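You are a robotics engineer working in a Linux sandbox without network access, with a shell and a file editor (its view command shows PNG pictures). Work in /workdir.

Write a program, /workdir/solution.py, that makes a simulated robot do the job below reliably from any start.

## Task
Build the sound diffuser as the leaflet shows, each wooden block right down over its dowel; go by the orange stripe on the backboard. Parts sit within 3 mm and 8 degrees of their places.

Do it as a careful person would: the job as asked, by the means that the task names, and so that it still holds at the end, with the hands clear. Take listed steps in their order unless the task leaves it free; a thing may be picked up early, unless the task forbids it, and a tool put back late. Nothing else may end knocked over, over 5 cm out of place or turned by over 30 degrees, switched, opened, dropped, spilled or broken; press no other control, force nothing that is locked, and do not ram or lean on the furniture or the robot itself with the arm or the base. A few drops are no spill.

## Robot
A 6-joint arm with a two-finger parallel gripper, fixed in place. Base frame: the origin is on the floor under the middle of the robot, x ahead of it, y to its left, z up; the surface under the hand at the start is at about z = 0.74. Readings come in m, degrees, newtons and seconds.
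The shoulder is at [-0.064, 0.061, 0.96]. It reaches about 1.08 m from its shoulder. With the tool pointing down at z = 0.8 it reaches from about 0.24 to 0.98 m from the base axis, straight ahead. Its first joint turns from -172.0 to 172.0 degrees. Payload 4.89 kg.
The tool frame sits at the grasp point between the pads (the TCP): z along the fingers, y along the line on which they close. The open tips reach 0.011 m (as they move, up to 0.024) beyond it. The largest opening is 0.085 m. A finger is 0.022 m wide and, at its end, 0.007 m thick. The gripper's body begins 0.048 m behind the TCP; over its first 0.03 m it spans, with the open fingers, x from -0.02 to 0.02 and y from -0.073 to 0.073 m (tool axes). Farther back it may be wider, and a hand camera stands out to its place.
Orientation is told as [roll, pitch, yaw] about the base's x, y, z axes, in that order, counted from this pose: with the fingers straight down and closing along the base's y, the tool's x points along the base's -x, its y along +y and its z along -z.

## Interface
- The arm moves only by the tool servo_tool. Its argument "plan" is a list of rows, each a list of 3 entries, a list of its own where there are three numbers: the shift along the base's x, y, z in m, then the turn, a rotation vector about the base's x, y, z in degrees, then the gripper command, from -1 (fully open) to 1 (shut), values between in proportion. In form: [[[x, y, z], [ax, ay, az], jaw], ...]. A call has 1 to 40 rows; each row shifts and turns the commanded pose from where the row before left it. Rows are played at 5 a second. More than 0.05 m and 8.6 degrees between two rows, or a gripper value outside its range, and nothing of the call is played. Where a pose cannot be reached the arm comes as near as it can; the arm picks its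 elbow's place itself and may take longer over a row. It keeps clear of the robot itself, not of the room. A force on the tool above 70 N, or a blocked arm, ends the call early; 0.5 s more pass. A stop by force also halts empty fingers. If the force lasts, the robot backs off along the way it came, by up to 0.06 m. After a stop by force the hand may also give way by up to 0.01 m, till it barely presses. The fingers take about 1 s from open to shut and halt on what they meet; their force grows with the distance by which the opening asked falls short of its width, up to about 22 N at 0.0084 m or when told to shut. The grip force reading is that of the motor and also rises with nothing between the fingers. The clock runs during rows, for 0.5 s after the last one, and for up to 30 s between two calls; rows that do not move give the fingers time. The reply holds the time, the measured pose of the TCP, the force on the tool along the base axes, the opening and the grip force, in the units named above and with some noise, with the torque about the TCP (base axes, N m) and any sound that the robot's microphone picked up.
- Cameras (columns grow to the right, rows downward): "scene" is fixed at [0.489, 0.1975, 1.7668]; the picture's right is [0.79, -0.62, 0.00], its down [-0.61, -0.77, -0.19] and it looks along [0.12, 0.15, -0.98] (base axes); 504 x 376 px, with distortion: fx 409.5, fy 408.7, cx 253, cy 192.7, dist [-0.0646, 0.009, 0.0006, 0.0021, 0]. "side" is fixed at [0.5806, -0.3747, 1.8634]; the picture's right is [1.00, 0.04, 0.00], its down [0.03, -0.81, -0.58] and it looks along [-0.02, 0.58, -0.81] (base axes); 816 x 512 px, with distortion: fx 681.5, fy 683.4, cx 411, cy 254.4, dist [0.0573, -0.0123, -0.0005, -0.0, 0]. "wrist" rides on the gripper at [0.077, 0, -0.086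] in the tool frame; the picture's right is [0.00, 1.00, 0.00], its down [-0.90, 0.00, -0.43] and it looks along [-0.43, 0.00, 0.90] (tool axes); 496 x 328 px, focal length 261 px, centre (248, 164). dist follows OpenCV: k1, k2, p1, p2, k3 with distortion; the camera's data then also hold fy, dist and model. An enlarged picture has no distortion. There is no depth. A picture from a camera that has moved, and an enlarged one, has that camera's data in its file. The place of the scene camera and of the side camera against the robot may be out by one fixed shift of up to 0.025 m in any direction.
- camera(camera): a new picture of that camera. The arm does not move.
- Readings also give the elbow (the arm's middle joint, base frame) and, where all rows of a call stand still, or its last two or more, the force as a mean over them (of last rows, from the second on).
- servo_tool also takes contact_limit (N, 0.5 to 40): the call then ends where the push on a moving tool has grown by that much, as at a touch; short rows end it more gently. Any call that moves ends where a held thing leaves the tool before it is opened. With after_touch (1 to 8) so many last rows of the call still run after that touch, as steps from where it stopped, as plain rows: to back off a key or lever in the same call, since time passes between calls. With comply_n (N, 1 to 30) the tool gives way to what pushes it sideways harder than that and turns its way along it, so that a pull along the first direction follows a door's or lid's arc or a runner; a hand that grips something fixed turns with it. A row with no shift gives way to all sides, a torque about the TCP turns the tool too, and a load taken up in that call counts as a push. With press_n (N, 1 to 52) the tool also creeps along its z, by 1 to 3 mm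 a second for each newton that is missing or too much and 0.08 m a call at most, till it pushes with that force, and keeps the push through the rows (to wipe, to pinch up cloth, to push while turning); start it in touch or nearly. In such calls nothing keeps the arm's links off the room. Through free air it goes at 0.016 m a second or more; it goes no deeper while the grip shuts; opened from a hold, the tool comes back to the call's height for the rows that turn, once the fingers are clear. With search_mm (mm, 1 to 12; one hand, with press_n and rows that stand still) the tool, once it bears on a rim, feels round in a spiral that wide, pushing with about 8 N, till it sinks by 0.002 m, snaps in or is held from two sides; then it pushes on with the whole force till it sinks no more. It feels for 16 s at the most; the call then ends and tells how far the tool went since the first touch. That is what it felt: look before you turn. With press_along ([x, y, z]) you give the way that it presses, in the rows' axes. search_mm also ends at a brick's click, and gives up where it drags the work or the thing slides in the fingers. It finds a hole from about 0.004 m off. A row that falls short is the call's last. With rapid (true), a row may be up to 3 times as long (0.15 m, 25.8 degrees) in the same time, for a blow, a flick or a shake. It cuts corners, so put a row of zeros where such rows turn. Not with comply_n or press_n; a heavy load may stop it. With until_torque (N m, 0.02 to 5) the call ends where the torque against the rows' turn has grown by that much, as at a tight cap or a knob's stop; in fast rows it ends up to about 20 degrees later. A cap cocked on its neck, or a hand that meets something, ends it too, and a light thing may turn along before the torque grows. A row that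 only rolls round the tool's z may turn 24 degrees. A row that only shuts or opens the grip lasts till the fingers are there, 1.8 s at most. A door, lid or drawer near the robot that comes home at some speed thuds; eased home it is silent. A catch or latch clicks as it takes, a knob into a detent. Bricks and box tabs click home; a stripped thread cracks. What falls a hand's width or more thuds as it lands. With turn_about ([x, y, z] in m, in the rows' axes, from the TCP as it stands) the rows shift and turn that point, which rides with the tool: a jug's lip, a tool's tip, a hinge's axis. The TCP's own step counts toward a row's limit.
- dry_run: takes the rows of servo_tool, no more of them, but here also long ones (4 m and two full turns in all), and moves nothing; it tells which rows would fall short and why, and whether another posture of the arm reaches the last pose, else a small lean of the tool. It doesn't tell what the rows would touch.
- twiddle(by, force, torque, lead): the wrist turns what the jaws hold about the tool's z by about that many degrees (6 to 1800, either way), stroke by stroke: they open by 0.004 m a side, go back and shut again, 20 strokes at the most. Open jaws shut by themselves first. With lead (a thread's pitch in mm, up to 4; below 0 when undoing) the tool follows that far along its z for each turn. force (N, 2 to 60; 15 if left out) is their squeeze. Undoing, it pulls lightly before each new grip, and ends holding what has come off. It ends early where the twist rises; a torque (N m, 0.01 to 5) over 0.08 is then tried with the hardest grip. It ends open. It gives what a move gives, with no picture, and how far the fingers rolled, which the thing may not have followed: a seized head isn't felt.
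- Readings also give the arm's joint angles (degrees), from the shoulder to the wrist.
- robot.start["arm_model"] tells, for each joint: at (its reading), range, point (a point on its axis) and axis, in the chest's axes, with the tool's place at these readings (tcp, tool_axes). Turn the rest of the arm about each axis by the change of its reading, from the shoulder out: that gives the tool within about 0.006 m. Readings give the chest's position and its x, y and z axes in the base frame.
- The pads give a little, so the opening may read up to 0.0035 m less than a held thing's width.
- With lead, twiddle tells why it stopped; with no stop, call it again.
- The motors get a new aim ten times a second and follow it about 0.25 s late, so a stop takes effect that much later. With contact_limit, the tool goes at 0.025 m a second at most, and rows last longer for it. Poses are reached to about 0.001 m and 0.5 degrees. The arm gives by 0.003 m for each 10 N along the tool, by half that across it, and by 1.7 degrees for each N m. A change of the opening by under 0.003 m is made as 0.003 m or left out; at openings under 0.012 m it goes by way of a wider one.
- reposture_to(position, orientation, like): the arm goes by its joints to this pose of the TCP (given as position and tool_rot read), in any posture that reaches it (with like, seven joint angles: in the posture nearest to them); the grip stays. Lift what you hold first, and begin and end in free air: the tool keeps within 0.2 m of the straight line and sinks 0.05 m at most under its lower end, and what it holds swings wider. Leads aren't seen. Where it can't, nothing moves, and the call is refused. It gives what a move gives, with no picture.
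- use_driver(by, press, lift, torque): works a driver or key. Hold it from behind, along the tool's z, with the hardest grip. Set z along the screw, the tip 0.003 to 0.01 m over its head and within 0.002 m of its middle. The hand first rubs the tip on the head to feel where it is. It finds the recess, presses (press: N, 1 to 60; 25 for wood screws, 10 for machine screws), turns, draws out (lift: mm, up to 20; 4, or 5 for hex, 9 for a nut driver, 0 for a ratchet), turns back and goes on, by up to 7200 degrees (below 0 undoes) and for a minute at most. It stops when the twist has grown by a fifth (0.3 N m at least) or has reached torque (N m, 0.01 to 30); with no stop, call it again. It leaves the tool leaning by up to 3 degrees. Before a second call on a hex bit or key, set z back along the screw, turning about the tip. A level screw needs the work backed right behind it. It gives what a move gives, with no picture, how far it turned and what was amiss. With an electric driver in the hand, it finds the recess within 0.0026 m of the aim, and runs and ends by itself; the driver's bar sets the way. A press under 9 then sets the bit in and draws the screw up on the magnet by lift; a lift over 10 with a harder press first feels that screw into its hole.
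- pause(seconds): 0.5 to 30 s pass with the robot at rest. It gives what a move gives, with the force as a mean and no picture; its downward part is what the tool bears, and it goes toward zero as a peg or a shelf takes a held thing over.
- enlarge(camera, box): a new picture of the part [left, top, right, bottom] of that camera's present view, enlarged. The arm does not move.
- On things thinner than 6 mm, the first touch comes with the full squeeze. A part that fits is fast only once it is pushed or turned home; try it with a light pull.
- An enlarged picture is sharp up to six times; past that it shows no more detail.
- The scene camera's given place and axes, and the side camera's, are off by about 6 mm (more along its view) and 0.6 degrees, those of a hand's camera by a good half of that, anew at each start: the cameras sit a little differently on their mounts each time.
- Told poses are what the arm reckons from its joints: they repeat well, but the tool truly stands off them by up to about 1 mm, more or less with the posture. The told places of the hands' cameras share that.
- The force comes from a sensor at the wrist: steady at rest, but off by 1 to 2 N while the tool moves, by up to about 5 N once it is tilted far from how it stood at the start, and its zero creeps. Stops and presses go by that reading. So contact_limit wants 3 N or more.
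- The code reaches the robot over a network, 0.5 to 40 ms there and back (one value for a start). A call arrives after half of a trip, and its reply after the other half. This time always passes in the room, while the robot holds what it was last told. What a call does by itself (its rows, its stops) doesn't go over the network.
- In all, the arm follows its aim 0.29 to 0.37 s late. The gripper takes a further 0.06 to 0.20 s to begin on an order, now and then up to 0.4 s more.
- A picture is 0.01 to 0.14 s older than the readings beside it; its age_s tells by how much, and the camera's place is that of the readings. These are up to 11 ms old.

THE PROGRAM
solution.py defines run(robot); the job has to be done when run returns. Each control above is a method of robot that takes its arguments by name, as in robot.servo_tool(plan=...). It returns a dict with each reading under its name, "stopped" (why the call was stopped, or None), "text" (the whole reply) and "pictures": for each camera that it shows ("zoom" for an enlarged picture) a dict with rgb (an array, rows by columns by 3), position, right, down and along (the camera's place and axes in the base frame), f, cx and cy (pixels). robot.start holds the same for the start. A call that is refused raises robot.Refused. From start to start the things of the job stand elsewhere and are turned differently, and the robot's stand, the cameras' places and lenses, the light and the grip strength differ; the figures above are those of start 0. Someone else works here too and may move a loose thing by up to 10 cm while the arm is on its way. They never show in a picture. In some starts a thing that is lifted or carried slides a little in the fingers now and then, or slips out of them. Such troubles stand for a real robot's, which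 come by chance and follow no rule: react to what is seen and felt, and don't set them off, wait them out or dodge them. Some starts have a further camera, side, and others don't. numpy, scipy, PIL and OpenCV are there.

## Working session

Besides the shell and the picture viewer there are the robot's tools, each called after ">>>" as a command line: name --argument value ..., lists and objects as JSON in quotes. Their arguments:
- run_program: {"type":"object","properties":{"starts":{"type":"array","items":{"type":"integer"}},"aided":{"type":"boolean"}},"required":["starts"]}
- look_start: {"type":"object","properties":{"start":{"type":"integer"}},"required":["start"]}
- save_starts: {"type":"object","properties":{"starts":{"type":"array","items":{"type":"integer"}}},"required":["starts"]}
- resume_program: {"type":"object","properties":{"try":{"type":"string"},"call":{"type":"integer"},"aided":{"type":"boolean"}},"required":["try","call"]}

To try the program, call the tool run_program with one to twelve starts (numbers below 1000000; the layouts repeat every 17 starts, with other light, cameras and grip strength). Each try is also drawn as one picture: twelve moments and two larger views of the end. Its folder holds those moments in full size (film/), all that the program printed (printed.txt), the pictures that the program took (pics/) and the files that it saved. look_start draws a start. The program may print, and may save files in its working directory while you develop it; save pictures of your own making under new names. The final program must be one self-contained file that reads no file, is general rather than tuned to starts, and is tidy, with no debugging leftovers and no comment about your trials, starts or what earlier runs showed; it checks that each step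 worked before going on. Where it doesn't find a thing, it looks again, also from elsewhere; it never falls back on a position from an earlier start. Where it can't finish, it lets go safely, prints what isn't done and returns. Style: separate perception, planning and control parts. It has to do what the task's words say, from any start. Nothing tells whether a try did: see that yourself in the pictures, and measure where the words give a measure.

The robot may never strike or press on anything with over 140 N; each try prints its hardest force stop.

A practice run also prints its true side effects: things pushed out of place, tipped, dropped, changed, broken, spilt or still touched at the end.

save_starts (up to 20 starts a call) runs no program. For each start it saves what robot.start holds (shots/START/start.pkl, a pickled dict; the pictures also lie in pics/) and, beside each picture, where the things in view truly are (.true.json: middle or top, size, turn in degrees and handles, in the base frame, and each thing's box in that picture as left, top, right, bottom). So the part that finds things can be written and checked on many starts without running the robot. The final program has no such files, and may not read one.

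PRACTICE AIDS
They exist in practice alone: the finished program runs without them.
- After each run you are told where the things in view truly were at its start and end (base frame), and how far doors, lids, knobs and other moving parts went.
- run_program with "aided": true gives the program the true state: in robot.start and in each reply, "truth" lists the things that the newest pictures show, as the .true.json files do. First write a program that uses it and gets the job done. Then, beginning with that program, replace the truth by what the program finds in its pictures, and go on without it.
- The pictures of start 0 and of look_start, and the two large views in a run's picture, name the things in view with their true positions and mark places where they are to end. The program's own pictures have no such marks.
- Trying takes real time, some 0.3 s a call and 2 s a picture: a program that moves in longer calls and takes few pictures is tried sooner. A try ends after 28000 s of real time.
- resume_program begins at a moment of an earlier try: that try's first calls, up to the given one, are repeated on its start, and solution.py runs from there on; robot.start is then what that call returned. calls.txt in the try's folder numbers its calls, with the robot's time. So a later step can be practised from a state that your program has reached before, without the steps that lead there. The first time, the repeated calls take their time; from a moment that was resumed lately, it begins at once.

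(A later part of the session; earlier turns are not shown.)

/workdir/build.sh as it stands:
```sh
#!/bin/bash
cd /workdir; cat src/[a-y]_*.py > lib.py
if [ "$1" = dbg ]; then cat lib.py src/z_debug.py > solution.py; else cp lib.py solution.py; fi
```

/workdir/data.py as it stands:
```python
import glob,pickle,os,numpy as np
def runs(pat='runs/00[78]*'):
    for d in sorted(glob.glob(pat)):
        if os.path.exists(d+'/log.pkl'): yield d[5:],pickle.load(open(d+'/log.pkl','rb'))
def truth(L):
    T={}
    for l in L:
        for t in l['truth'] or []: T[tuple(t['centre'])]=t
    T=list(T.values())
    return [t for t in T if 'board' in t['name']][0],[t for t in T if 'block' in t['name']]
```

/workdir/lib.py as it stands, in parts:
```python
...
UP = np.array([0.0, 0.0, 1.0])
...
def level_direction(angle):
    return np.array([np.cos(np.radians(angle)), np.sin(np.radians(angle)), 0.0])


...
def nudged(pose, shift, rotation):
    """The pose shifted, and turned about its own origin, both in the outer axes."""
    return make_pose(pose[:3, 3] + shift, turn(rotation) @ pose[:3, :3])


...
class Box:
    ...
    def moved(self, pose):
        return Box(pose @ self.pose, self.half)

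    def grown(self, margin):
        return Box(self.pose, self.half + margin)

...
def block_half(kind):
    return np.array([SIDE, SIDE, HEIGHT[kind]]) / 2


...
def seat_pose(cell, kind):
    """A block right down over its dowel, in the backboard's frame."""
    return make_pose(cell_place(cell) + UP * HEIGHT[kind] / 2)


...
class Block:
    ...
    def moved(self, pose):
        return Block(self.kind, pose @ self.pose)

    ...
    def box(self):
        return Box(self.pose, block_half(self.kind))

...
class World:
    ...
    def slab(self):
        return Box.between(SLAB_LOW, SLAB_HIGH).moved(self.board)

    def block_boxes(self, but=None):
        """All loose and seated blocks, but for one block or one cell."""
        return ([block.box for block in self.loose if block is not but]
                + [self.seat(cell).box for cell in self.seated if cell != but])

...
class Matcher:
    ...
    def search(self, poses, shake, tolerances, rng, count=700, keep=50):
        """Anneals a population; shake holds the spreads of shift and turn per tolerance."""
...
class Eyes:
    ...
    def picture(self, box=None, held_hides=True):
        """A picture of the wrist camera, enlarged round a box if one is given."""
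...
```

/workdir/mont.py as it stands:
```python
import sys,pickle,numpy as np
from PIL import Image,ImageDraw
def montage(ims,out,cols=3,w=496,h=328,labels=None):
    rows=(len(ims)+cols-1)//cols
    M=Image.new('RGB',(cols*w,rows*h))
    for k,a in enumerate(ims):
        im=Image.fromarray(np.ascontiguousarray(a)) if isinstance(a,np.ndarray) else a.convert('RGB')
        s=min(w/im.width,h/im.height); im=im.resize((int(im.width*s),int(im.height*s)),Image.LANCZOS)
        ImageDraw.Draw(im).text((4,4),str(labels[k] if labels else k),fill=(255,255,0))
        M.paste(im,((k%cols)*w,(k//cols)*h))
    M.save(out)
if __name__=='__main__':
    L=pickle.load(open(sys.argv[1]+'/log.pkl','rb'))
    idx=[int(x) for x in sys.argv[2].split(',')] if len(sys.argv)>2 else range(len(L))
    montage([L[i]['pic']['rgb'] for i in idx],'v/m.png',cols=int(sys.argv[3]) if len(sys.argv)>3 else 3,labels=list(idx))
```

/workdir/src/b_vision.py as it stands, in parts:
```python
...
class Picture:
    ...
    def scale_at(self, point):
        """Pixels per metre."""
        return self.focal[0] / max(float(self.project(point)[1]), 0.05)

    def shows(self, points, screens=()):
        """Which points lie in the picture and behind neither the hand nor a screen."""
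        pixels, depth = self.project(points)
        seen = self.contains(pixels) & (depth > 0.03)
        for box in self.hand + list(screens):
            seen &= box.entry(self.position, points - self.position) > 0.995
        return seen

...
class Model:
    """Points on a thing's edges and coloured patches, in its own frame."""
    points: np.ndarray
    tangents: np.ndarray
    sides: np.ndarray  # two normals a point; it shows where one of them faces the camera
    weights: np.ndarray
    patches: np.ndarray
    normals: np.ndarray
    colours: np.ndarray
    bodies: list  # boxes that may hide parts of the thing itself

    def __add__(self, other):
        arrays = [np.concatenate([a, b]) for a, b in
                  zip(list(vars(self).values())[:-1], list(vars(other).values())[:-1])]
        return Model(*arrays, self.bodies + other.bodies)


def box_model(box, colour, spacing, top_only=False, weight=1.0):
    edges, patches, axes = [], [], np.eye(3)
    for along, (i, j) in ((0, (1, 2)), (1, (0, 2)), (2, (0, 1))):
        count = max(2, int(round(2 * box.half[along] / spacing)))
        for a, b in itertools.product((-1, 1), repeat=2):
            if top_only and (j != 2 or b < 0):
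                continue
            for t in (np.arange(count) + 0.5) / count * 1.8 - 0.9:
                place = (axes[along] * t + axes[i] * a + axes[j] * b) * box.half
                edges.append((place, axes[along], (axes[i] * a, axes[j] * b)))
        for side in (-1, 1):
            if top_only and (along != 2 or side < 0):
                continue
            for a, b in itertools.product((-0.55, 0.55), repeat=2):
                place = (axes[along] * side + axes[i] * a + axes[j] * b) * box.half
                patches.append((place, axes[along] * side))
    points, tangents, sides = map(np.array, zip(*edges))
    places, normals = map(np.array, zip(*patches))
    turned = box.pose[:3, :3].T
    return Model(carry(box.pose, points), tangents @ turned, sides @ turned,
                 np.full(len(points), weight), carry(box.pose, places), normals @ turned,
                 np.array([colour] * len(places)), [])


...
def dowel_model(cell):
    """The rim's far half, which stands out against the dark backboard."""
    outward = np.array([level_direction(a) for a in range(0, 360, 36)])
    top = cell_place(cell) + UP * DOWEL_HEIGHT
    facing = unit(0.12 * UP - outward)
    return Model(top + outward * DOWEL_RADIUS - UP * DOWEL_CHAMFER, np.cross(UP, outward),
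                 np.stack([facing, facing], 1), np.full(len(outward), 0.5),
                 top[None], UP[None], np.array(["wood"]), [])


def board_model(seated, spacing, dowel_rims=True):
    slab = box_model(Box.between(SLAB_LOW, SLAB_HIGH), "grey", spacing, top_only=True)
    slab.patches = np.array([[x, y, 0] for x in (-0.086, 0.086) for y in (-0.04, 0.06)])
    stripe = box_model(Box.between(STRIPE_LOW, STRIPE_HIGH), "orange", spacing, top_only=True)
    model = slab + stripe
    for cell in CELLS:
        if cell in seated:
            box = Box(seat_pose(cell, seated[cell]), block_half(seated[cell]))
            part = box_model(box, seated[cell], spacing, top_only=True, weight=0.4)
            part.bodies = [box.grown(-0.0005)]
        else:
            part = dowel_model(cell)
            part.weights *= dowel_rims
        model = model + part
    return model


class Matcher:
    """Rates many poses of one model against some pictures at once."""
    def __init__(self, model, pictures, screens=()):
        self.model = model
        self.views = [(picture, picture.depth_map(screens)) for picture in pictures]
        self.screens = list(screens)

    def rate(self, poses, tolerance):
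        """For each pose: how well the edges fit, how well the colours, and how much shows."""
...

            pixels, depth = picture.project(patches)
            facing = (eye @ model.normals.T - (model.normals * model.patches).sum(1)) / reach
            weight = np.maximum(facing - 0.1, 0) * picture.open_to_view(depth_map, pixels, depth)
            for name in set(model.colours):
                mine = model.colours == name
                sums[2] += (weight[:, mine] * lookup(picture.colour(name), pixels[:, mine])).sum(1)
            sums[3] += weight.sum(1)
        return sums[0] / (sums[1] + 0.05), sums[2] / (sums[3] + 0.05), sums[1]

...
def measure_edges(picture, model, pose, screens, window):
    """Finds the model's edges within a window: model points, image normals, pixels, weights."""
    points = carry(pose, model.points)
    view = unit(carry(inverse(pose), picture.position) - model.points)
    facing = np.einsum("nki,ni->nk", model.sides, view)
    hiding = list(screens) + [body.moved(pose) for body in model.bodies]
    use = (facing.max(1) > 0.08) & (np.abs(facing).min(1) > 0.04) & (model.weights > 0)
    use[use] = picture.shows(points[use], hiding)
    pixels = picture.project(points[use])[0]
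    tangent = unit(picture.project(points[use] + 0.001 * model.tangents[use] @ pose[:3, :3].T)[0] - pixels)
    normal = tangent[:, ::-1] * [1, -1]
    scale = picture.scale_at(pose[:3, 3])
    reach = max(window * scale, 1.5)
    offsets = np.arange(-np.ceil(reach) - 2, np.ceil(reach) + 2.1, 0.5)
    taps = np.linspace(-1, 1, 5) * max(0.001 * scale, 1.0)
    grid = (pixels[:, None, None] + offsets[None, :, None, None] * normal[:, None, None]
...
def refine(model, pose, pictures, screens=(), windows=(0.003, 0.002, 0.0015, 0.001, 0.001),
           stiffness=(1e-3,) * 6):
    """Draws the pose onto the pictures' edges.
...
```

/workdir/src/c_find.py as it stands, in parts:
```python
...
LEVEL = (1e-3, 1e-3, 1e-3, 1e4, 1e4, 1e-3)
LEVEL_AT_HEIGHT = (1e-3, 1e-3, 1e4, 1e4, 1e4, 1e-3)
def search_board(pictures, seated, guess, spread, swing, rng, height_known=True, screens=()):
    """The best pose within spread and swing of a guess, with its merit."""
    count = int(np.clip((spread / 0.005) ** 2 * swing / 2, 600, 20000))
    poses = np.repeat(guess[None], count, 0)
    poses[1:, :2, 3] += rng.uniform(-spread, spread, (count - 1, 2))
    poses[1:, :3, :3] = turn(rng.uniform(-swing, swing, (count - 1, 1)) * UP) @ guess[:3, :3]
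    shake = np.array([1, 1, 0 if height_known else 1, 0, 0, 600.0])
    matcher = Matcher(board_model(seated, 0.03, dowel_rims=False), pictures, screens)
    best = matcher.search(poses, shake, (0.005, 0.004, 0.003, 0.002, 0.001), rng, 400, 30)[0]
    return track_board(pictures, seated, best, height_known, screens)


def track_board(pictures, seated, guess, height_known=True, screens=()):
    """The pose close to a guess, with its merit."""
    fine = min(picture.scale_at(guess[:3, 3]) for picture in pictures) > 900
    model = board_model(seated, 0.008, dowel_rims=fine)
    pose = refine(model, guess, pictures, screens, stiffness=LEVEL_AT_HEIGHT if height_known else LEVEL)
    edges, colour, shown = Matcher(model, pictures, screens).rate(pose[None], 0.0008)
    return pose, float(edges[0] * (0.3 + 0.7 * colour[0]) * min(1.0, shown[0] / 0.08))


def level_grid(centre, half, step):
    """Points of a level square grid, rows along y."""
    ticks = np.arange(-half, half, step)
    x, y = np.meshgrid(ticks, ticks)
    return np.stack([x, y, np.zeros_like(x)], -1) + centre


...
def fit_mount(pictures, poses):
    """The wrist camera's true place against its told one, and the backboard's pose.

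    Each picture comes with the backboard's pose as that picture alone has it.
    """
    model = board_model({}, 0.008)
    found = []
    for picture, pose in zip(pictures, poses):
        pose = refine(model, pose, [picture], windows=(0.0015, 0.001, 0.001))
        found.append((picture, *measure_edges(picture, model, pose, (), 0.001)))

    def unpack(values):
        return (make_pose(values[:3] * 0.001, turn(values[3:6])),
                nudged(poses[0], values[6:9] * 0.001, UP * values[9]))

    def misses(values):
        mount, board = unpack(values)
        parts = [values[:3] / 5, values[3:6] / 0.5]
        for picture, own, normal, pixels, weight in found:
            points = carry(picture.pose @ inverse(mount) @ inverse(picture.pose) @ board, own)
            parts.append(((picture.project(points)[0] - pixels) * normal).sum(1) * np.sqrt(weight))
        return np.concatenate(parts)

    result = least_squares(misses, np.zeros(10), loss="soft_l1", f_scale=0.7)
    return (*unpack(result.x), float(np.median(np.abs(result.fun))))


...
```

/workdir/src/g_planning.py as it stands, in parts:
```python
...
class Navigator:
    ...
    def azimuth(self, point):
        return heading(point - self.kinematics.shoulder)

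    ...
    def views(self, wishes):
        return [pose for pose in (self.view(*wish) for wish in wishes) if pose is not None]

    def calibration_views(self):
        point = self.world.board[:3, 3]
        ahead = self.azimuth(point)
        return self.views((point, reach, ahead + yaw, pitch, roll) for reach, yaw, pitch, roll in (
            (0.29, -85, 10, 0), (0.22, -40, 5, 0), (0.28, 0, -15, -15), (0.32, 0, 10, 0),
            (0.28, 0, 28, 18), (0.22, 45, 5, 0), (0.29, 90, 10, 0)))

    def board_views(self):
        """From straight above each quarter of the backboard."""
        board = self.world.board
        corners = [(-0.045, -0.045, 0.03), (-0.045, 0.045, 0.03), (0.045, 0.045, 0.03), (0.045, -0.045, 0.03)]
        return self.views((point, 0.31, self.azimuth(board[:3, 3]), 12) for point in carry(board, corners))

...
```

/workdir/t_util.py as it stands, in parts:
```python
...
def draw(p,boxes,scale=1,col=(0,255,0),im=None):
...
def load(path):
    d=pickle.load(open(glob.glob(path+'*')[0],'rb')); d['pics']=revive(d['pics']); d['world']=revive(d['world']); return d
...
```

View /workdir/v/m.png

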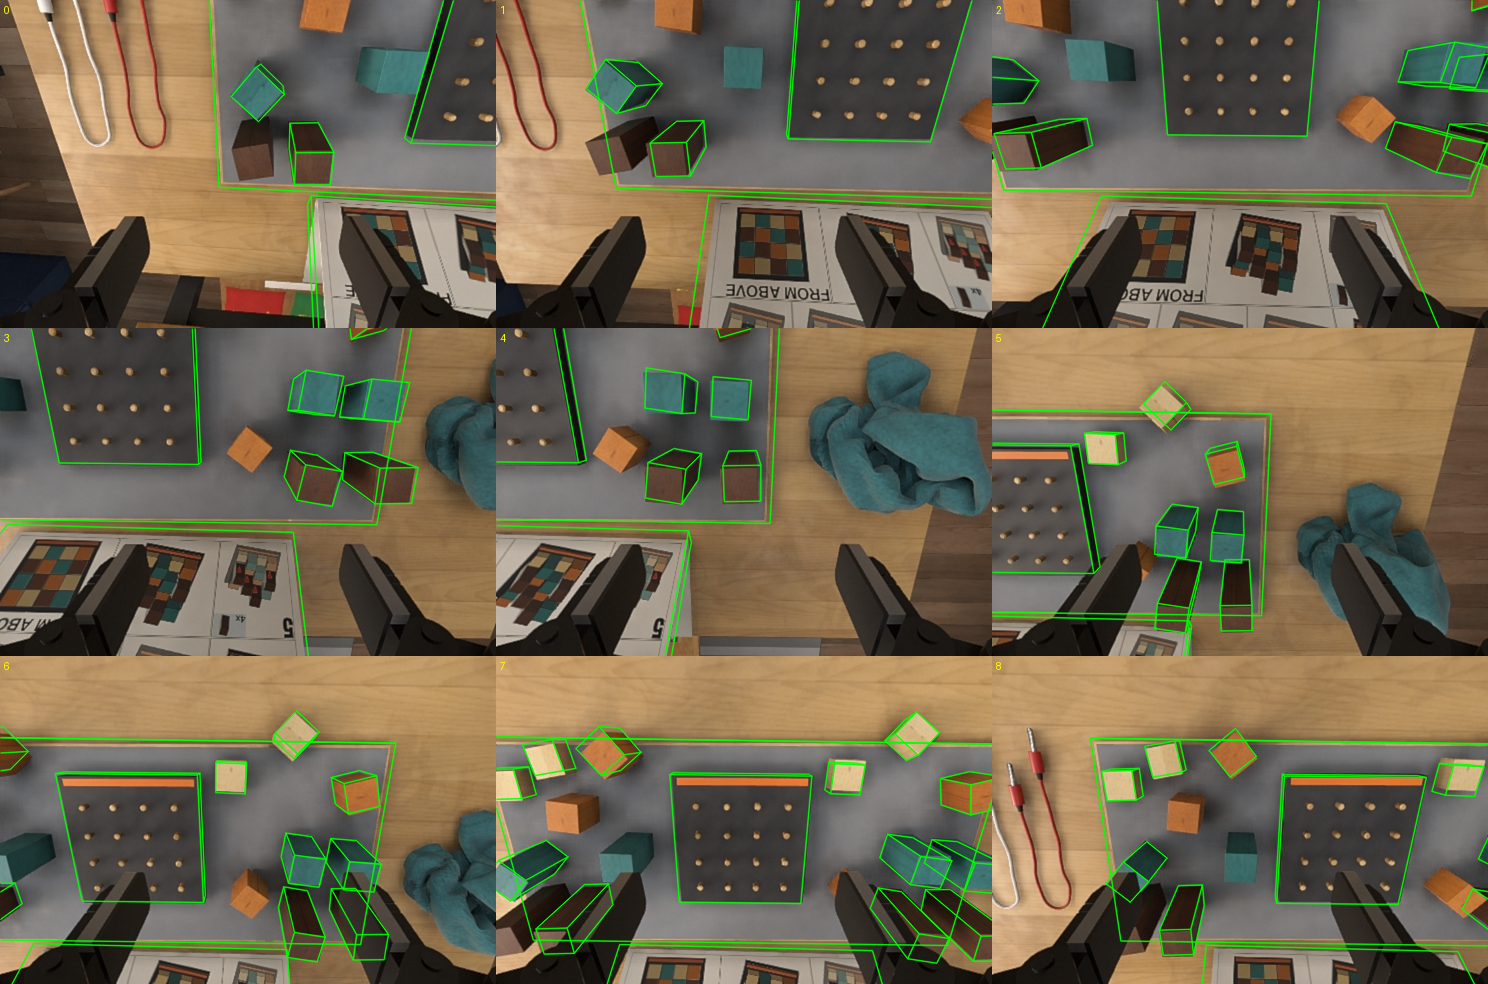

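```bash
cd /workdir && python3 - <<'E'
s=open('src/g_planning.py').read()
a=s.index("    def calibration_views"); b=s.index("    def board_views")
s=s[:a]+'''    def calibration_views(self):
        """The backboard from all round, from near and far, and at both sides of the picture."""
        point = self.world.board[:3, 3]
        ahead = self.azimuth(point)
        return self.views(
            (point + level_direction(ahead + yaw + 90) * aside, reach, ahead + yaw, pitch, roll)
            for aside, reach, yaw, pitch, roll in (
                (0.0, 0.29, -85, 10, 0), (0.0, 0.22, -40, 5, 0), (0.0, 0.28, 0, -15, -15),
                (-0.19, 0.34, 0, 10, 0), (0.19, 0.34, 0, 10, 0), (0.0, 0.28, 0, 28, 18),
                (0.0, 0.22, 45, 5, 0), (0.0, 0.29, 90, 10, 0), (-0.17, 0.31, 90, 10, 0)))

'''+s[b:]
open('src/g_planning.py','w').write(s)
E
./build.sh dbg; rm -rf runs/009_start0/pics; tail -n +131 runs/009_start0/dbg.txt | grep -v seed | grep -E "lineup|lowered|pressed|seated|STOP|SETB|PLAN" | cut -c1-120 | head -50
```

```text
[81] PLAN cream [458.83 438.83 764.09] tilt0 pitch0 open0.056 cost1.1 cpu100
[87] PLAN cream [457.26 436.14 764.52] tilt0 pitch0 open0.056 cost1.1 cpu101
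[101] lineup [ 0.59 -0.93 -0.27] max 1.11
[104] lineup [-0.42 -0.22 -0.23] max 0.53
[107] lineup [0.55 0.65 0.03] max 0.76
[110] lineup [-0.29  0.03  0.4 ] max 0.40
[112] lowered 0.7 [-0.9 -0.9  3.9]
[115] seated (3, 0) m0.91 shown1.00 [1.05 1.36 0.39 0.34]
[115] PLAN cream [784.35 142.34 764.98] tilt0 pitch0 open0.056 cost1.1 cpu103
[130] lineup [0.64 0.67 0.49] max 0.74
[133] lineup [-0.32  0.05  0.36] max 0.35
[135] lowered 1.0 [-1.8 -0.8  3.9]
[138] seated (2, 3) m0.92 shown1.00 [0.42 1.5  0.64 0.36]
[138] PLAN cream [717.8  158.9  764.39] tilt0 pitch0 open0.056 cost1.2 cpu104
[153] lineup [-0.91 -0.26  0.65] max 0.92
[156] lineup [-0.89  0.46  0.8 ] max 0.96
[159] lineup [ 0.47 -0.51 -0.6 ] max 0.52
[162] lineup [ 0.31 -0.57 -0.59] max 0.61
[165] lowered 1.0 [-1. -1.  4.]
[168] seated (1, 0) m0.90 shown1.00 [1.44 1.45 0.67 0.36]
[168] PLAN cream [367.48 457.82 762.36] tilt20 pitch0 open0.056 cost1.6 cpu105
[183] lineup [-0.67  1.24 -0.86] max 1.30
[186] lineup [ 0.18 -0.09 -0.3 ] max 0.23
[188] lowered 1.2 [-0.5 -0.6  4.4]
[191] seated (0, 2) m0.92 shown1.00 [0.79 1.6  0.7  0.3 ]
[211] seated (3, 0) m0.41 shown5.95 [0.92 1.13 0.37 0.49]
[211] seated (2, 3) m0.40 shown7.67 [1.06 0.57 1.01 1.18]
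[211] seated (1, 0) m0.44 shown5.87 [1.03 1.05 0.17 1.04]
[211] seated (0, 2) m0.39 shown7.07 [1.05 0.11 0.3  1.97]
[247] seated (3, 0) m0.38 shown14.06 [1.44 0.75 0.84 1.7 ]
[247] seated (2, 3) m0.38 shown14.61 [2.21 1.17 0.57 1.9 ]
[247] seated (1, 0) m0.40 shown12.40 [1.06 1.35 0.2  1.74]
[247] seated (0, 2) m0.39 shown13.26 [1.12 0.95 0.09 2.38]
[247] PLAN teal [847.67 235.17 791.27] tilt0 pitch0 open0.056 cost0.2 cpu189
[253] PLAN teal [847.26 232.25 789.44] tilt0 pitch0 open0.056 cost0.2 cpu189
[267] lineup [ 1.55 -2.29 -0.38] max 2.32
[270] lineup [0.3  0.38 0.15] max 0.60
[273] lineup [-0.16 -0.19 -0.07] max 0.24
[276] lowered 1.3 [-0.9 -1.   3.7]
[279] seated (0, 3) m0.88 shown0.84 [0.73 1.17 1.05 0.51]
[299] seated (3, 0) m0.40 shown5.94 [2.26 0.81 0.13 0.41]
[299] seated (2, 3) m0.41 shown7.58 [ 1.19 -0.43  0.15  1.74]
[299] seated (1, 0) m0.41 shown5.80 [2.45 1.03 0.91 0.52]
[299] seated (0, 2) m0.40 shown7.07 [0.92 0.24 1.47 0.73]
[299] seated (0, 3) m0.38 shown5.38 [0.92 0.45 1.11 0.36]
[335] seated (3, 0) m0.37 shown13.93 [ 2.41 -0.27  0.71  1.59]
[335] seated (2, 3) m0.39 shown14.24 [1.14 0.46 2.28 3.88]
[335] seated (1, 0) m0.40 shown12.86 [2.02 1.21 0.31 1.23]
[335] seated (0, 2) m0.39 shown13.39 [0.76 1.55 0.07 1.6 ]
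[335] seated (0, 3) m0.37 shown9.72 [1.17 0.63 3.79 0.87]
```

>>> run_program --starts '[0,3,13]' --aided true

```text
start 0: the program ran to its end; ended at 809 s after 467 calls; force stops 0; side effects: none; picture: runs/010_start0/film.png
truly, at the start (base frame, m): diffuser backboard middle [0.621, 0.412, 0.766], turned -44.0 degrees; diffuser block middle [0.458, 0.437, 0.763], turned 134.0 degrees; diffuser block middle [0.719, 0.16, 0.763], turned -34.0 degrees; diffuser block middle [0.783, 0.14, 0.763], turned -43.0 degrees; diffuser block middle [0.358, 0.563, 0.776], turned 61.0 degrees; diffuser block middle [0.368, 0.459, 0.761], turned -179.0 degrees; diffuser block middle [0.649, 0.215, 0.776], turned 84.0 degrees; diffuser block middle [0.558, 0.574, 0.776], turned -83.0 degrees; diffuser block middle [0.746, 0.224, 0.776], turned 128.0 degrees; diffuser block middle [0.848, 0.232, 0.788], turned 94.0 degrees; diffuser block middle [0.422, 0.63, 0.788], turned 43.0 degrees; diffuser block middle [0.465, 0.578, 0.788], turned -46.0 degrees; diffuser block middle [0.735, 0.314, 0.788], turned -46.0 degrees; diffuser block middle [0.853, 0.323, 0.801], turned -42.0 degrees; diffuser block middle [0.895, 0.278, 0.801], turned -33.0 degrees; diffuser block middle [0.472, 0.697, 0.801], turned -43.0 degrees
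truly, at the end (base frame, m): diffuser backboard middle [0.622, 0.412, 0.766], turned -44.0 degrees; diffuser block middle [0.68, 0.444, 0.781], turned 45.0 degrees; diffuser block middle [0.568, 0.387, 0.781], turned -134.0 degrees; diffuser block middle [0.626, 0.33, 0.781], turned 136.0 degrees; diffuser block middle [0.71, 0.416, 0.794], turned -45.0 degrees; diffuser block middle [0.595, 0.472, 0.781], turned -135.0 degrees; diffuser block middle [0.624, 0.388, 0.794], turned 45.0 degrees; diffuser block middle [0.54, 0.414, 0.794], turned -134.0 degrees; diffuser block middle [0.624, 0.443, 0.794], turned 46.0 degrees; diffuser block middle [0.597, 0.358, 0.806], turned 136.0 degrees; diffuser block middle [0.597, 0.415, 0.806], turned 45.0 degrees; diffuser block middle [0.624, 0.5, 0.806], turned -134.0 degrees; diffuser block middle [0.681, 0.387, 0.806], turned -134.0 degrees; diffuser block middle [0.652, 0.416, 0.819], turned -134.0 degrees; diffuser block middle [0.568, 0.443, 0.819], turned 136.0 degrees; diffuser block middle [0.653, 0.472, 0.819], turned -44.0 degrees
Done: all blocks are down on their dowels as the leaflet shows.

start 3: the program ran to its end; ended at 3394 s after 1687 calls; force stops 0; side effects: none; picture: runs/010_start3/film.png
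truly, at the start (base frame, m): diffuser backboard middle [0.693, 0.482, 0.766], turned -45.0 degrees; diffuser block middle [0.507, 0.496, 0.763], turned 179.0 degrees; diffuser block middle [0.788, 0.224, 0.763], turned -65.0 degrees; diffuser block middle [0.831, 0.176, 0.763], turned -69.0 degrees; diffuser block middle [0.42, 0.641, 0.776], turned -42.0 degrees; diffuser block middle [0.439, 0.565, 0.763], turned -69.0 degrees; diffuser block middle [0.677, 0.243, 0.759], turned 32.0 degrees; diffuser block middle [0.564, 0.591, 0.776], turned 177.0 degrees; diffuser block middle [0.811, 0.326, 0.776], turned 67.0 degrees; diffuser block middle [0.848, 0.255, 0.788], turned -150.0 degrees; diffuser block middle [0.473, 0.709, 0.788], turned 166.0 degrees; diffuser block middle [0.539, 0.649, 0.788], turned -47.0 degrees; diffuser block middle [0.828, 0.418, 0.788], turned 63.0 degrees; diffuser block middle [0.925, 0.391, 0.801], turned -43.0 degrees; diffuser block middle [0.942, 0.328, 0.801], turned -129.0 degrees; diffuser block middle [0.509, 0.764, 0.801], turned 35.0 degrees
truly, at the end (base frame, m): diffuser backboard middle [0.694, 0.482, 0.766], turned -45.0 degrees; diffuser block middle [0.752, 0.513, 0.781], turned 135.0 degrees; diffuser block middle [0.64, 0.456, 0.781], turned 135.0 degrees; diffuser block middle [0.697, 0.4, 0.781], turned 135.0 degrees; diffuser block middle [0.612, 0.485, 0.794], turned -45.0 degrees; diffuser block middle [0.668, 0.541, 0.781], turned -135.0 degrees; diffuser block middle [0.781, 0.485, 0.794], turned 45.0 degrees; diffuser block middle [0.697, 0.513, 0.794], turned -45.0 degrees; diffuser block middle [0.696, 0.457, 0.794], turned -45.0 degrees; diffuser block middle [0.697, 0.57, 0.806], turned -135.0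 degrees; diffuser block middle [0.668, 0.485, 0.806], turned 135.0 degrees; diffuser block middle [0.668, 0.429, 0.806], turned -135.0 degrees; diffuser block middle [0.753, 0.457, 0.806], turned -45.0 degrees; diffuser block middle [0.742, 0.287, 0.801], turned -67.0 degrees; diffuser block middle [0.64, 0.513, 0.819], turned 135.0 degrees; diffuser block middle [0.725, 0.429, 0.819], turned 135.0 degrees
Looking again, since a block isn't where it was.
Looking again, since the backboard isn't where it was.
Looking again, since the backboard isn't where it was.
Looking again, since the backboard isn't where it was.
Looking again, since the backboard isn't where it was.
Looking again, since the backboard isn't where it was.
Looking again, since the backboard isn't where it was.
Looking again, since the backboard isn't where it was.
Looking again, since the backboard isn't where it was.
Looking again, since the backboard isn't where it was.
Looking again, since the backboard isn't where it was.
Looking again, since the backboard isn't where it was.
Looking again, since the backboard isn't where it was.
Looking again, since the backboard isn't where it was.
Looking again, since the backboard isn't where it was.
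Looking again, since the backboard isn't where it was.
Looking again, since the backboard isn't where it was.
Looking again, since the backboard isn't where it was.
Looking again, since the backboard isn't where it was.
Looking again, since the backboard isn't where it was.
Looking again, since the backboard isn't where it was.
Looking again, since the backboard isn't where it was.
Looking again, since the backboard isn't where it was.
Looking again, since the backboard isn't where it was.
Looking again, since the backboard isn't where it was.
Looking again, since the backboard isn't where it was.
Looking again, since the backboard isn't where it was.
Looking again, since the backboard isn't where it was.
Looking again, since the backboard isn't where it was.
Looking again, since the backboard isn't where it was.
Looking again, since the backboard isn't where it was.
Looking again, since the backboard isn't where it was.
Not done: these blocks aren't on their dowels: 1 brown.

start 13: the program ran to its end; ended at 1265 s after 709 calls; force stops 0; side effects: none; picture: runs/010_start13/film.png
truly, at the start (base frame, m): diffuser backboard middle [0.729, 0.446, 0.766], turned -45.0 degrees; diffuser block middle [0.568, 0.472, 0.763], turned 30.0 degrees; diffuser block middle [0.762, 0.198, 0.759], turned -129.0 degrees; diffuser block middle [0.828, 0.161, 0.763], turned -92.0 degrees; diffuser block middle [0.432, 0.552, 0.776], turned 43.0 degrees; diffuser block middle [0.506, 0.533, 0.763], turned 137.0 degrees; diffuser block middle [0.788, 0.299, 0.776], turned 121.0 degrees; diffuser block middle [0.629, 0.559, 0.776], turned -47.0 degrees; diffuser block middle [0.867, 0.252, 0.776], turned -151.0 degrees; diffuser block middle [0.936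, 0.192, 0.788], turned 63.0 degrees; diffuser block middle [0.496, 0.647, 0.788], turned 15.0 degrees; diffuser block middle [0.574, 0.614, 0.788], turned -47.0 degrees; diffuser block middle [0.839, 0.371, 0.788], turned -166.0 degrees; diffuser block middle [0.938, 0.315, 0.801], turned 160.0 degrees; diffuser block middle [1.015, 0.3, 0.801], turned -46.0 degrees; diffuser block middle [0.583, 0.733, 0.801], turned -43.0 degrees
truly, at the end (base frame, m): diffuser backboard middle [0.729, 0.446, 0.766], turned -45.0 degrees; diffuser block middle [0.704, 0.505, 0.781], turned -45.0 degrees; diffuser block middle [0.676, 0.421, 0.781], turned 135.0 degrees; diffuser block middle [0.733, 0.364, 0.781], turned 135.0 degrees; diffuser block middle [0.732, 0.478, 0.794], turned -45.0 degrees; diffuser block middle [0.788, 0.477, 0.781], turned 45.0 degrees; diffuser block middle [0.818, 0.449, 0.794], turned -45.0 degrees; diffuser block middle [0.733, 0.421, 0.794], turned -135.0 degrees; diffuser block middle [0.647, 0.449, 0.794], turned 45.0 degrees; diffuser block middle [0.732, 0.535, 0.806], turned 135.0 degrees; diffuser block middle [0.789, 0.421, 0.806], turned -45.0 degrees; diffuser block middle [0.704, 0.392, 0.806], turned -135.0 degrees; diffuser block middle [0.704, 0.449, 0.806], turned 135.0 degrees; diffuser block middle [0.761, 0.393, 0.819], turned -135.0 degrees; diffuser block middle [0.676, 0.478, 0.819], turned 135.0 degrees; diffuser block middle [0.76, 0.506, 0.819], turned -45.0 degrees
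Looking again, since the hand met something on its way down.
Looking again, since the backboard isn't where it was.
Looking again, since the backboard isn't where it was.
Looking again, since the backboard isn't where it was.
Looking again, since the backboard isn't where it was.
Looking again, since the backboard isn't where it was.
Done: all blocks are down on their dowels as the leaflet shows.
```

```bash
cd /workdir
rm -rf runs/010*/pics; cat > summ.py <<'E'
import sys,glob,re
for d in sorted(glob.glob('runs/'+sys.argv[1]+'*')):
    T=open(d+'/dbg.txt').read().split('\n')
    g=lambda pat:[m for l in T for m in re.findall(pat,l)]
    f=lambda v:' '.join(v)
    print('==',d,T[-2]); 
    print(' mount',f(g(r'mount (.*) board')),'| calib min',min(g(r'calib (\S+)') or ['-']))
    print(' lowered',f(g(r'(?:lowered|(?=pressed)) ?(pressed \S+|\S+)')).replace('pressed ','P'))
    m=sorted(map(float,g(r'board m(\S+)'))); print(' board merits',m[:6],'held',sorted(map(float,g(r'held m(\S+)')))[:4],'block',sorted(map(float,g(r'block m(\S+)')))[:4])
    print(' pitches',f(g(r'pitch(\d+)')))
    n=0
    for l in T:
        if re.search('SETBACK|STOPPED|gone|survey:',l) and n<int(sys.argv[2] if len(sys.argv)>2 else 14): print('  ',l[:190]); n+=1
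E
python3 summ.py 010; grep -A17 -m1 "survey:" runs/010_start3/dbg.txt | cut -c1-100
```

```text
== runs/010_start0 [467] END cpu36
 mount [ 2.51 -1.87  4.73] [ 0.09 -0.25  0.16] | calib min 0.76
 lowered 1.4 1.0 1.1 0.9 0.9 1.3 0.9 1.3 1.3 0.7 0.9 0.3 0.7 1.0 0.5 0.8
 board merits [0.44, 0.44, 0.45, 0.46, 0.48, 0.48] held [0.67, 0.72, 0.75, 0.77] block [0.75, 0.78, 0.89, 0.89]
 pitches 0 0 0 0 0 0 0 0 0 0 0 0 0 0 0 8
   [49] survey: missing [0, 0, 0, 0] mat [326. 694.  11.] 46 cpu10
== runs/010_start13 [709] END cpu82
 mount [-2.17  1.74 -2.18] [0.27 0.08 0.28] | calib min 0.71
 lowered 0.9 1.2 0.4 10.3 P0.9 0.8 1.2 1.0 0.6 1.3 0.6 0.8 0.3 0.8 0.9 0.4 1.0
 board merits [0.4, 0.41, 0.41, 0.41, 0.42, 0.42] held [0.65, 0.73, 0.75, 0.76] block [0.86, 0.87, 0.87, 0.89]
 pitches 0 0 0 0 0 0 0 0 8 0 0 0 8 0 8 23 38 0
   [49] survey: missing [0, 0, 0, 0] mat [326. 698.  11.] 45 cpu11
   [53] SETBACK the hand met something on its way down
   [75] survey: missing [0, 0, 0, 0] mat [326. 698.  11.] 45 cpu18
   [176] STOPPED stopped in row 8: the force on the tool changed by as much as was asked; the commanded pose now lies on the row's line, as far along as the tool got [0.6764, 0.4221, 0.8115] [0
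   [379] SETBACK the backboard isn't where it was
   [400] survey: missing [0, 0, 0, 0] mat [326. 702.  11.] 45 cpu41
   [407] SETBACK the backboard isn't where it was
   [428] survey: missing [0, 0, 0, 0] mat [326. 698.  11.] 45 cpu46
   [438] SETBACK the backboard isn't where it was
   [459] survey: missing [0, 0, 0, 0] mat [326. 698.  11.] 45 cpu51
   [577] STOPPED stopped in row 12: the force on the tool changed by as much as was asked; the commanded pose now lies on the row's line, as far along as the tool got [0.7775, 0.2467, 0.8544] [
   [598] SETBACK the backboard isn't where it was
   [619] survey: missing [0, 0, 0, 0] mat [326. 702.  11.] 45 cpu63
   [626] SETBACK the backboard isn't where it was
== runs/010_start3 [1687] END cpu337
 mount [-0.71 -2.09 -0.9 ] [ 0.37 -0.32  0.03] | calib min 0.75
 lowered 1.0 1.0 1.1 1.2 1.0 1.7 P1.3 1.3 1.1 0.9 1.0 0.9 1.4 1.4 0.7 0.5
 board merits [0.26, 0.26, 0.26, 0.26, 0.27, 0.27] held [0.69, 0.7, 0.71, 0.71] block [0.85, 0.85, 0.88, 0.88]
 pitches 0 0 0 0 0 0 0 0 45 0 127 53 0 0 0 0 0 8 8 23 23
   [49] survey: missing [0, 0, 0, 0] mat [326. 698.  11.] 45 cpu11
   [192] gone teal [0.85 0.25 0.79] (0.018861195289326477, 0.9999999999755379) err[ 1.63 -0.03  1.22] tilt0
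   [192] SETBACK a block isn't where it was
   [213] survey: missing [0, 0, 0, 0] mat [326. 698.  11.] 45 cpu26
   [279] STOPPED stopped in row 11: the force on the tool changed by as much as was asked; the commanded pose now lies on the row's line, as far along as the tool got [0.7408, 0.2791, 0.8035] [
   [302] STOPPED stopped in row 11: the force on the tool changed by as much as was asked; the commanded pose now lies on the row's line, as far along as the tool got [0.7584, 0.2661, 0.7811] [
   [320] STOPPED stopped in row 11: the force on the tool changed by as much as was asked; the commanded pose now lies on the row's line, as far along as the tool got [0.7391, 0.2776, 0.8029] [
   [544] SETBACK the backboard isn't where it was
   [564] survey: missing [0, 0, 0, 0] mat [326. 702.  11.] 45 cpu68
   [567] SETBACK the backboard isn't where it was
   [623] survey: missing [0, 0, 0, 0] mat [326. 702.  11.] 45 cpu84
   [627] SETBACK the backboard isn't where it was
   [683] survey: missing [0, 0, 0, 0] mat [326. 702.  11.] 45 cpu100
   [687] SETBACK the backboard isn't where it was
[49] survey: missing [0, 0, 0, 0] mat [326. 698.  11.] 45 cpu11
[49]     brown [925.9  391.1  801.71] tilt0 err[0.9  0.1  0.71] tilt0
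[49]     brown [943.54 327.97 802.13] tilt0 err[ 1.54 -0.03  1.13] tilt0
[49]     brown [586.6  695.49 802.16] tilt0 err[47.6  46.49 14.16] tilt0
[49]     brown [509.51 763.89 802.22] tilt0 err[ 0.51 -0.11  1.22] tilt0
[49]     teal [828.7  418.44 789.79] tilt0 err[0.7  0.44 1.79] tilt0
[49]     teal [849.63 254.97 789.22] tilt0 err[ 1.63 -0.03  1.22] tilt0
[49]     teal [474.3  708.78 789.77] tilt0 err[ 1.3  -0.22  1.77] tilt0
[49]     teal [539.31 649.41 789.54] tilt0 err[0.31 0.41 1.54] tilt0
[49]     orange [564.84 591.62 777.22] tilt0 err[0.84 0.62 1.22] tilt0
[49]     orange [677.78 243.37 759.96] tilt90 err[0.78 0.37 0.96] tilt90
[49]     orange [811.97 326.45 777.18] tilt0 err[0.97 0.45 1.18] tilt0
[49]     orange [420.62 640.88 777.36] tilt0 err[ 0.62 -0.12  1.36] tilt0
[49]     cream [832.66 176.02 764.56] tilt0 err[1.66 0.02 1.56] tilt0
[49]     cream [439.86 565.21 764.6 ] tilt0 err[0.86 0.21 1.6 ] tilt0
[49]     cream [507.73 496.01 764.42] tilt0 err[0.73 0.01 1.42] tilt0
[49]     cream [788.93 223.93 764.46] tilt0 err[ 0.93 -0.07  1.46] tilt0
[49] dump 1 survey
```

```bash
cd /workdir && grep -E "hole" runs/010_start3/dbg.txt | head -8; grep -c hole runs/010*/dbg.txt; grep -hE "hole" runs/010_start{0,13}/dbg.txt | head -5; sed -n 50,54p runs/010_start13/calls.txt; grep -E "^\[(49|5[0-3])\] (PLAN|SET)" runs/010_start13/dbg.txt; ls runs/010_start3 | head -8; cat > t8.py <<'E'
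from t_util import *
ims=[]
def ov(d,i):
    w=d['world']; p=d['pics'][i]
    return draw(p,w.block_boxes()+[w.slab()]+([w.held.box.moved(d['tool'])] if w.held else []))
d=load('runs/010_start3/d02'); ims.append(ov(d,-1))
d=load('runs/010_start3/d04'); ims.append(ov(d,-1)); ims.append(d['pics'][-2].rgb.astype(np.uint8))
d=load('runs/010_start3/d08'); ims.append(d['pics'][-1].rgb.astype(np.uint8))
d=load('runs/010_start3/d01'); ims+= [d['pics'][i].rgb.astype(np.uint8) for i in (7,9)]
montage(ims,'v/m.png')
E
python3 t8.py
```

```text
[287] hole orange tilt0 end1 facing0.83 size28.1 darker1.54
runs/010_start0/dbg.txt:2
runs/010_start13/dbg.txt:0
runs/010_start3/dbg.txt:1
[132] hole cream tilt0 end1 facing0.83 size31.2 darker0.07
[179] hole orange tilt0 end1 facing0.83 size29.4 darker0.09
50 111.2 s servo_tool
51 113.2 s servo_tool
52 113.2 s camera
53 118.3 s servo_tool
54 121.0 s servo_tool
[49] PLAN cream [568.59 471.13 764.82] tilt0 pitch0 open0.056 cost1.2 cpu13
[53] SETBACK the hand met something on its way down
calls.txt
d01_survey.pkl
d02_setback.pkl
d03_survey.pkl
d04_setback.pkl
d05_survey.pkl
d06_setback.pkl
d07_survey.pkl
```

View /workdir/v/m.png

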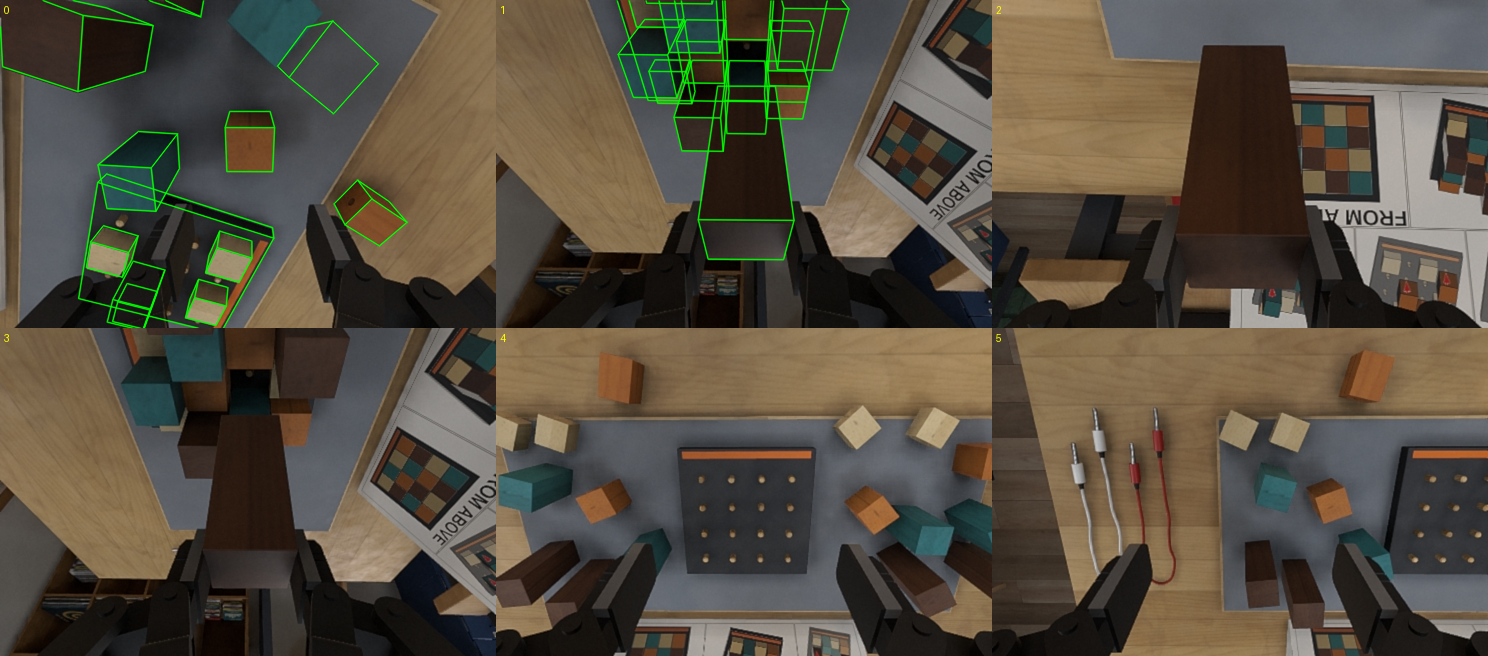

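```bash
cd /workdir && sed -n '/^\[3[0-9][0-9]\]/p' runs/010_start0/dbg.txt | cut -c1-110 | head -48
```

```text
[300] held m0.88 [ 0.69  0.02 42.04] [0.05 0.57 0.08] change [-0.03 -0.1  -0.35]
[300] lowered 0.7 [ 0.4 -1.   3.8]
[303] seated (3, 2) m0.89 shown1.00 [0.22 0.4  0.48 0.3 ]
[303] PLAN teal [421.51 630.21 789.86] tilt0 pitch0 open0.056 cost0.2 cpu26
[308] block m0.89 change [0.22 0.01 0.03] [ 0.19  0.08 -0.04]
[312] held m0.89 [-0.09 -0.18 42.33] [ 0.61 -0.11 -0.08] change [ 0.18  1.03 -0.08]
[314] board m0.54 moved [-0.36 -0.09] 0.02
[315] held m0.83 [-0.41 -0.03 42.31] [ 0.71  0.05 -0.03] change [-0.31  0.14 -0.01]
[317] held m0.85 [-0.24  0.3  42.44] [ 0.6  -0.04 -0.05] change [0.16 0.34 0.12]
[318] board m0.57 moved [-0.03 -0.03] 0.01
[318] lineup [ 0.15  0.44 -0.61] max 0.54
[320] held m0.84 [-0.23  0.23 42.48] [ 0.57  0.13 -0.  ] change [ 0.02 -0.07  0.05]
[321] board m0.57 moved [-0.01  0.02] 0.00
[321] lineup [ 0.11  0.4  -0.55] max 0.48
[324] held m0.85 [ 0.27  0.04 42.12] [ 0.4   0.6  -0.02] change [ 0.49 -0.19 -0.36]
[324] lowered 0.9 [-0.4 -1.3  3. ]
[327] seated (1, 1) m0.78 shown0.84 [0.51 0.97 0.49 0.27]
[327] PLAN teal [847.66 231.9  789.92] tilt0 pitch0 open0.056 cost0.9 cpu27
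[332] block m0.91 change [ 0.66 -0.09 -0.18] [0.13 0.03 0.14]
[336] held m0.89 [ 4.49 -0.19 42.7 ] [ 0.34 -0.35 -0.01] change [ 0.23 -0.09  0.22]
[338] board m0.57 moved [0.47 0.24] -0.07
[339] held m0.82 [ 4.27 -0.11 43.05] [ 0.28  0.25 -0.06] change [-0.23  0.08  0.35]
[341] held m0.86 [ 4.19 -0.23 42.82] [ 0.22  0.34 -0.06] change [-0.07 -0.12 -0.22]
[342] board m0.52 moved [ 0.1  -0.27] 0.04
[342] lineup [-0.1   0.81  0.69] max 0.82
[344] held m0.85 [ 4.5  -0.3  43.08] [ 0.23  0.29 -0.04] change [ 0.31 -0.07  0.25]
[345] board m0.52 moved [-0.27  0.06] -0.01
[345] lineup [-0.17 -0.51 -0.57] max 0.54
[347] held m0.84 [ 5.06 -0.05 42.87] [ 0.28 -0.24 -0.06] change [ 0.56  0.25 -0.21]
[348] board m0.52 moved [0.18 0.17] -0.05
[348] lineup [-0.2  -0.6   0.63] max 0.61
[350] held m0.83 [ 4.7  -0.1  42.76] [ 0.23 -0.27 -0.08] change [-0.36 -0.05 -0.1 ]
[351] board m0.52 moved [ 0.09 -0.15] 0.06
[351] lineup [-0.3   0.19  0.59] max 0.31
[354] held m0.85 [ 4.42 -0.14 42.77] [ 0.16  0.56 -0.02] change [-0.28 -0.05  0.  ]
[354] lowered 0.3 [-1.8 -1.1  5.8]
[357] seated (2, 0) m0.85 shown0.84 [0.53 0.49 0.1  0.79]
[357] PLAN brown [471.48 697.7  801.92] tilt0 pitch0 open0.056 cost0.1 cpu29
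[362] block m0.91 change [ 0.51 -0.23 -0.1 ] [-0.03  0.    0.1 ]
[366] held m0.89 [-0.09 -0.28 54.7 ] [ 0.84 -0.3  -0.09] change [ 0.19  0.69 -0.28]
[368] board m0.52 moved [-0.32 -0.05] -0.08
[369] held m0.83 [-0.41 -0.42 54.5 ] [ 0.89 -0.24 -0.15] change [-0.32 -0.14 -0.2 ]
[371] held m0.80 [-0.25 -0.28 55.01] [ 0.89 -0.21 -0.12] change [0.16 0.14 0.51]
[372] board m0.49 moved [-0.28 -0.13] -0.01
[372] lineup [-0.58  0.75  0.32] max 0.81
[374] held m0.77 [-0.02 -0.6  54.48] [ 0.84 -0.24 -0.16] change [ 0.23 -0.32 -0.53]
[375] board m0.51 moved [ 0.05 -0.12] -0.03
[375] lineup [0.11 0.16 0.35] max 0.24
```

```bash
cd /workdir && python3 - <<'E'
s=open('src/b_vision.py').read()
s=s.replace('''            part = box_model(box, seated[cell], spacing, top_only=True, weight=0.4)
            part.bodies = [box.grown(-0.0005)]
''','''            part = box_model(box, seated[cell], spacing, top_only=not fine, weight=0.4)
''')
s=s.replace('''def board_model(seated, spacing, dowel_rims=True):
''','''def board_model(seated, fine, dowel_rims):
    spacing = 0.008 if fine else 0.03
''')
s=s.replace('''    bodies: list  # boxes that may hide parts of the thing itself

    def __add__(self, other):
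        arrays = [np.concatenate([a, b]) for a, b in
                  zip(list(vars(self).values())[:-1], list(vars(other).values())[:-1])]
        return Model(*arrays, self.bodies + other.bodies)
''','''
    def __add__(self, other):
        return Model(*map(np.concatenate, zip(vars(self).values(), vars(other).values())))
''')
s=s.replace("np.array([colour] * len(places)), [])","np.array([colour] * len(places)))")
s=s.replace('''np.array(["wood"]), [])''','''np.array(["wood"]))''')
s=s.replace('''    hiding = list(screens) + [body.moved(pose) for body in model.bodies]
''','')
s=s.replace("picture.shows(points[use], hiding)","picture.shows(points[use], screens)")
s=s.replace('''        self.screens = list(screens)
''','')
open('src/b_vision.py','w').write(s)
s=open('src/c_find.py').read()
s=s.replace("board_model(seated, 0.03, dowel_rims=False)","board_model(seated, fine=False, dowel_rims=False)")
s=s.replace("board_model({}, 0.008)","board_model({}, fine=True, dowel_rims=True)")
a=s.index("    fine = min(picture.scale_at"); b=s.index("def level_grid")
s=s[:a]+'''    close = min(picture.scale_at(guess[:3, 3]) for picture in pictures) > 900
    model = board_model(seated, fine=True, dowel_rims=close)
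    screens = list(screens) + [Box(guess @ seat_pose(cell, kind), block_half(kind) - 0.0003)
                               for cell, kind in seated.items()]
    pose = refine(model, guess, pictures, screens, stiffness=LEVEL_AT_HEIGHT if height_known else LEVEL)
    edges, colour, shown = Matcher(model, pictures, screens).rate(pose[None], 0.0012 if seated else 0.0008)
    return pose, float(edges[0] * (0.3 + 0.7 * colour[0]) * min(1.0, shown[0] / 0.04))


'''+s[b:]
s=s.replace("sums[0] / (sums[1] + 0.05)","sums[0] / (sums[1] + 0.01)")
open('src/c_find.py','w').write(s)
s=open('src/b_vision.py').read()
s=s.replace("sums[0] / (sums[1] + 0.05)","sums[0] / (sums[1] + 0.005)")
open('src/b_vision.py','w').write(s)
E
./build.sh dbg; cat > t9.py <<'E'
from t_util import *
rng=np.random.default_rng(0)
for f in sorted(glob.glob('runs/010_start13/d*setback.pkl'))[1:]+sorted(glob.glob('runs/010_start3/d*setback.pkl'))[1:3]+['runs/010_start3/d05','runs/010_start3/d01']:
    d=load(f); w=d['world']; P=d['pics'][-1:] if 'setback' in f else [d['pics'][i] for i in (1,2,3,6,7,8)]; sc=[b.box for b in w.loose]
    T,m=track_board(P,w.seated,w.board,screens=sc)
    r=Matcher(board_model(w.seated,True,True),P,sc+[b.grown(-.0003) for b in w.block_boxes()]).rate(T[None],.0012)
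    F=[]
    for k in range(24):
        off=level_direction(rng.uniform(0,360))*rng.uniform(.008,.06) if k>7 else w.board[:3,:3]@level_direction(45*k)*.04*(1.414 if k%2 else 1)
        T2,m2=track_board(P,w.seated,nudged(w.board,off,UP*rng.normal()*(3 if k>7 else 0)),screens=sc); F.append(m2)
    print(f[5:24],len(w.seated),round(m,2),np.ravel(r),(T-w.board)[:2,3]*1000,'false',np.sort(F)[-4:])
E
python3 t9.py
```

```text
010_start13/d04_set 11 0.69 [0.73 0.92 0.26] [-0.17 -0.29] false [0.13 0.13 0.15 0.16]
010_start13/d06_set 11 0.71 [0.74 0.95 0.26] [-0.06  0.07] false [0.13 0.13 0.14 0.21]
010_start13/d08_set 11 0.7 [0.73 0.93 0.26] [-0.28 -0.13] false [0.14 0.16 0.19 0.21]
010_start13/d10_set 15 0.64 [0.69 0.9  0.5 ] [-0.39 -0.18] false [0.18 0.18 0.22 0.25]
010_start13/d12_set 15 0.62 [0.67 0.91 0.5 ] [-0.24 -0.22] false [0.13 0.14 0.14 0.16]
010_start3/d04_setb 15 0.69 [0.75 0.9  0.23] [-0.05 -0.35] false [0.14 0.14 0.14 0.18]
010_start3/d06_setb 15 0.76 [0.77 0.98 0.23] [-0.28  0.1 ] false [0.12 0.12 0.14 0.15]
010_start3/d05 15 0.63 [0.67 0.91 2.28] [-0.1   0.16] false [0.12 0.12 0.13 0.13]
010_start3/d01 0 0.74 [0.72 0.98 4.43] [ 0. -0.] false [0.28 0.39 0.44 0.45]
```

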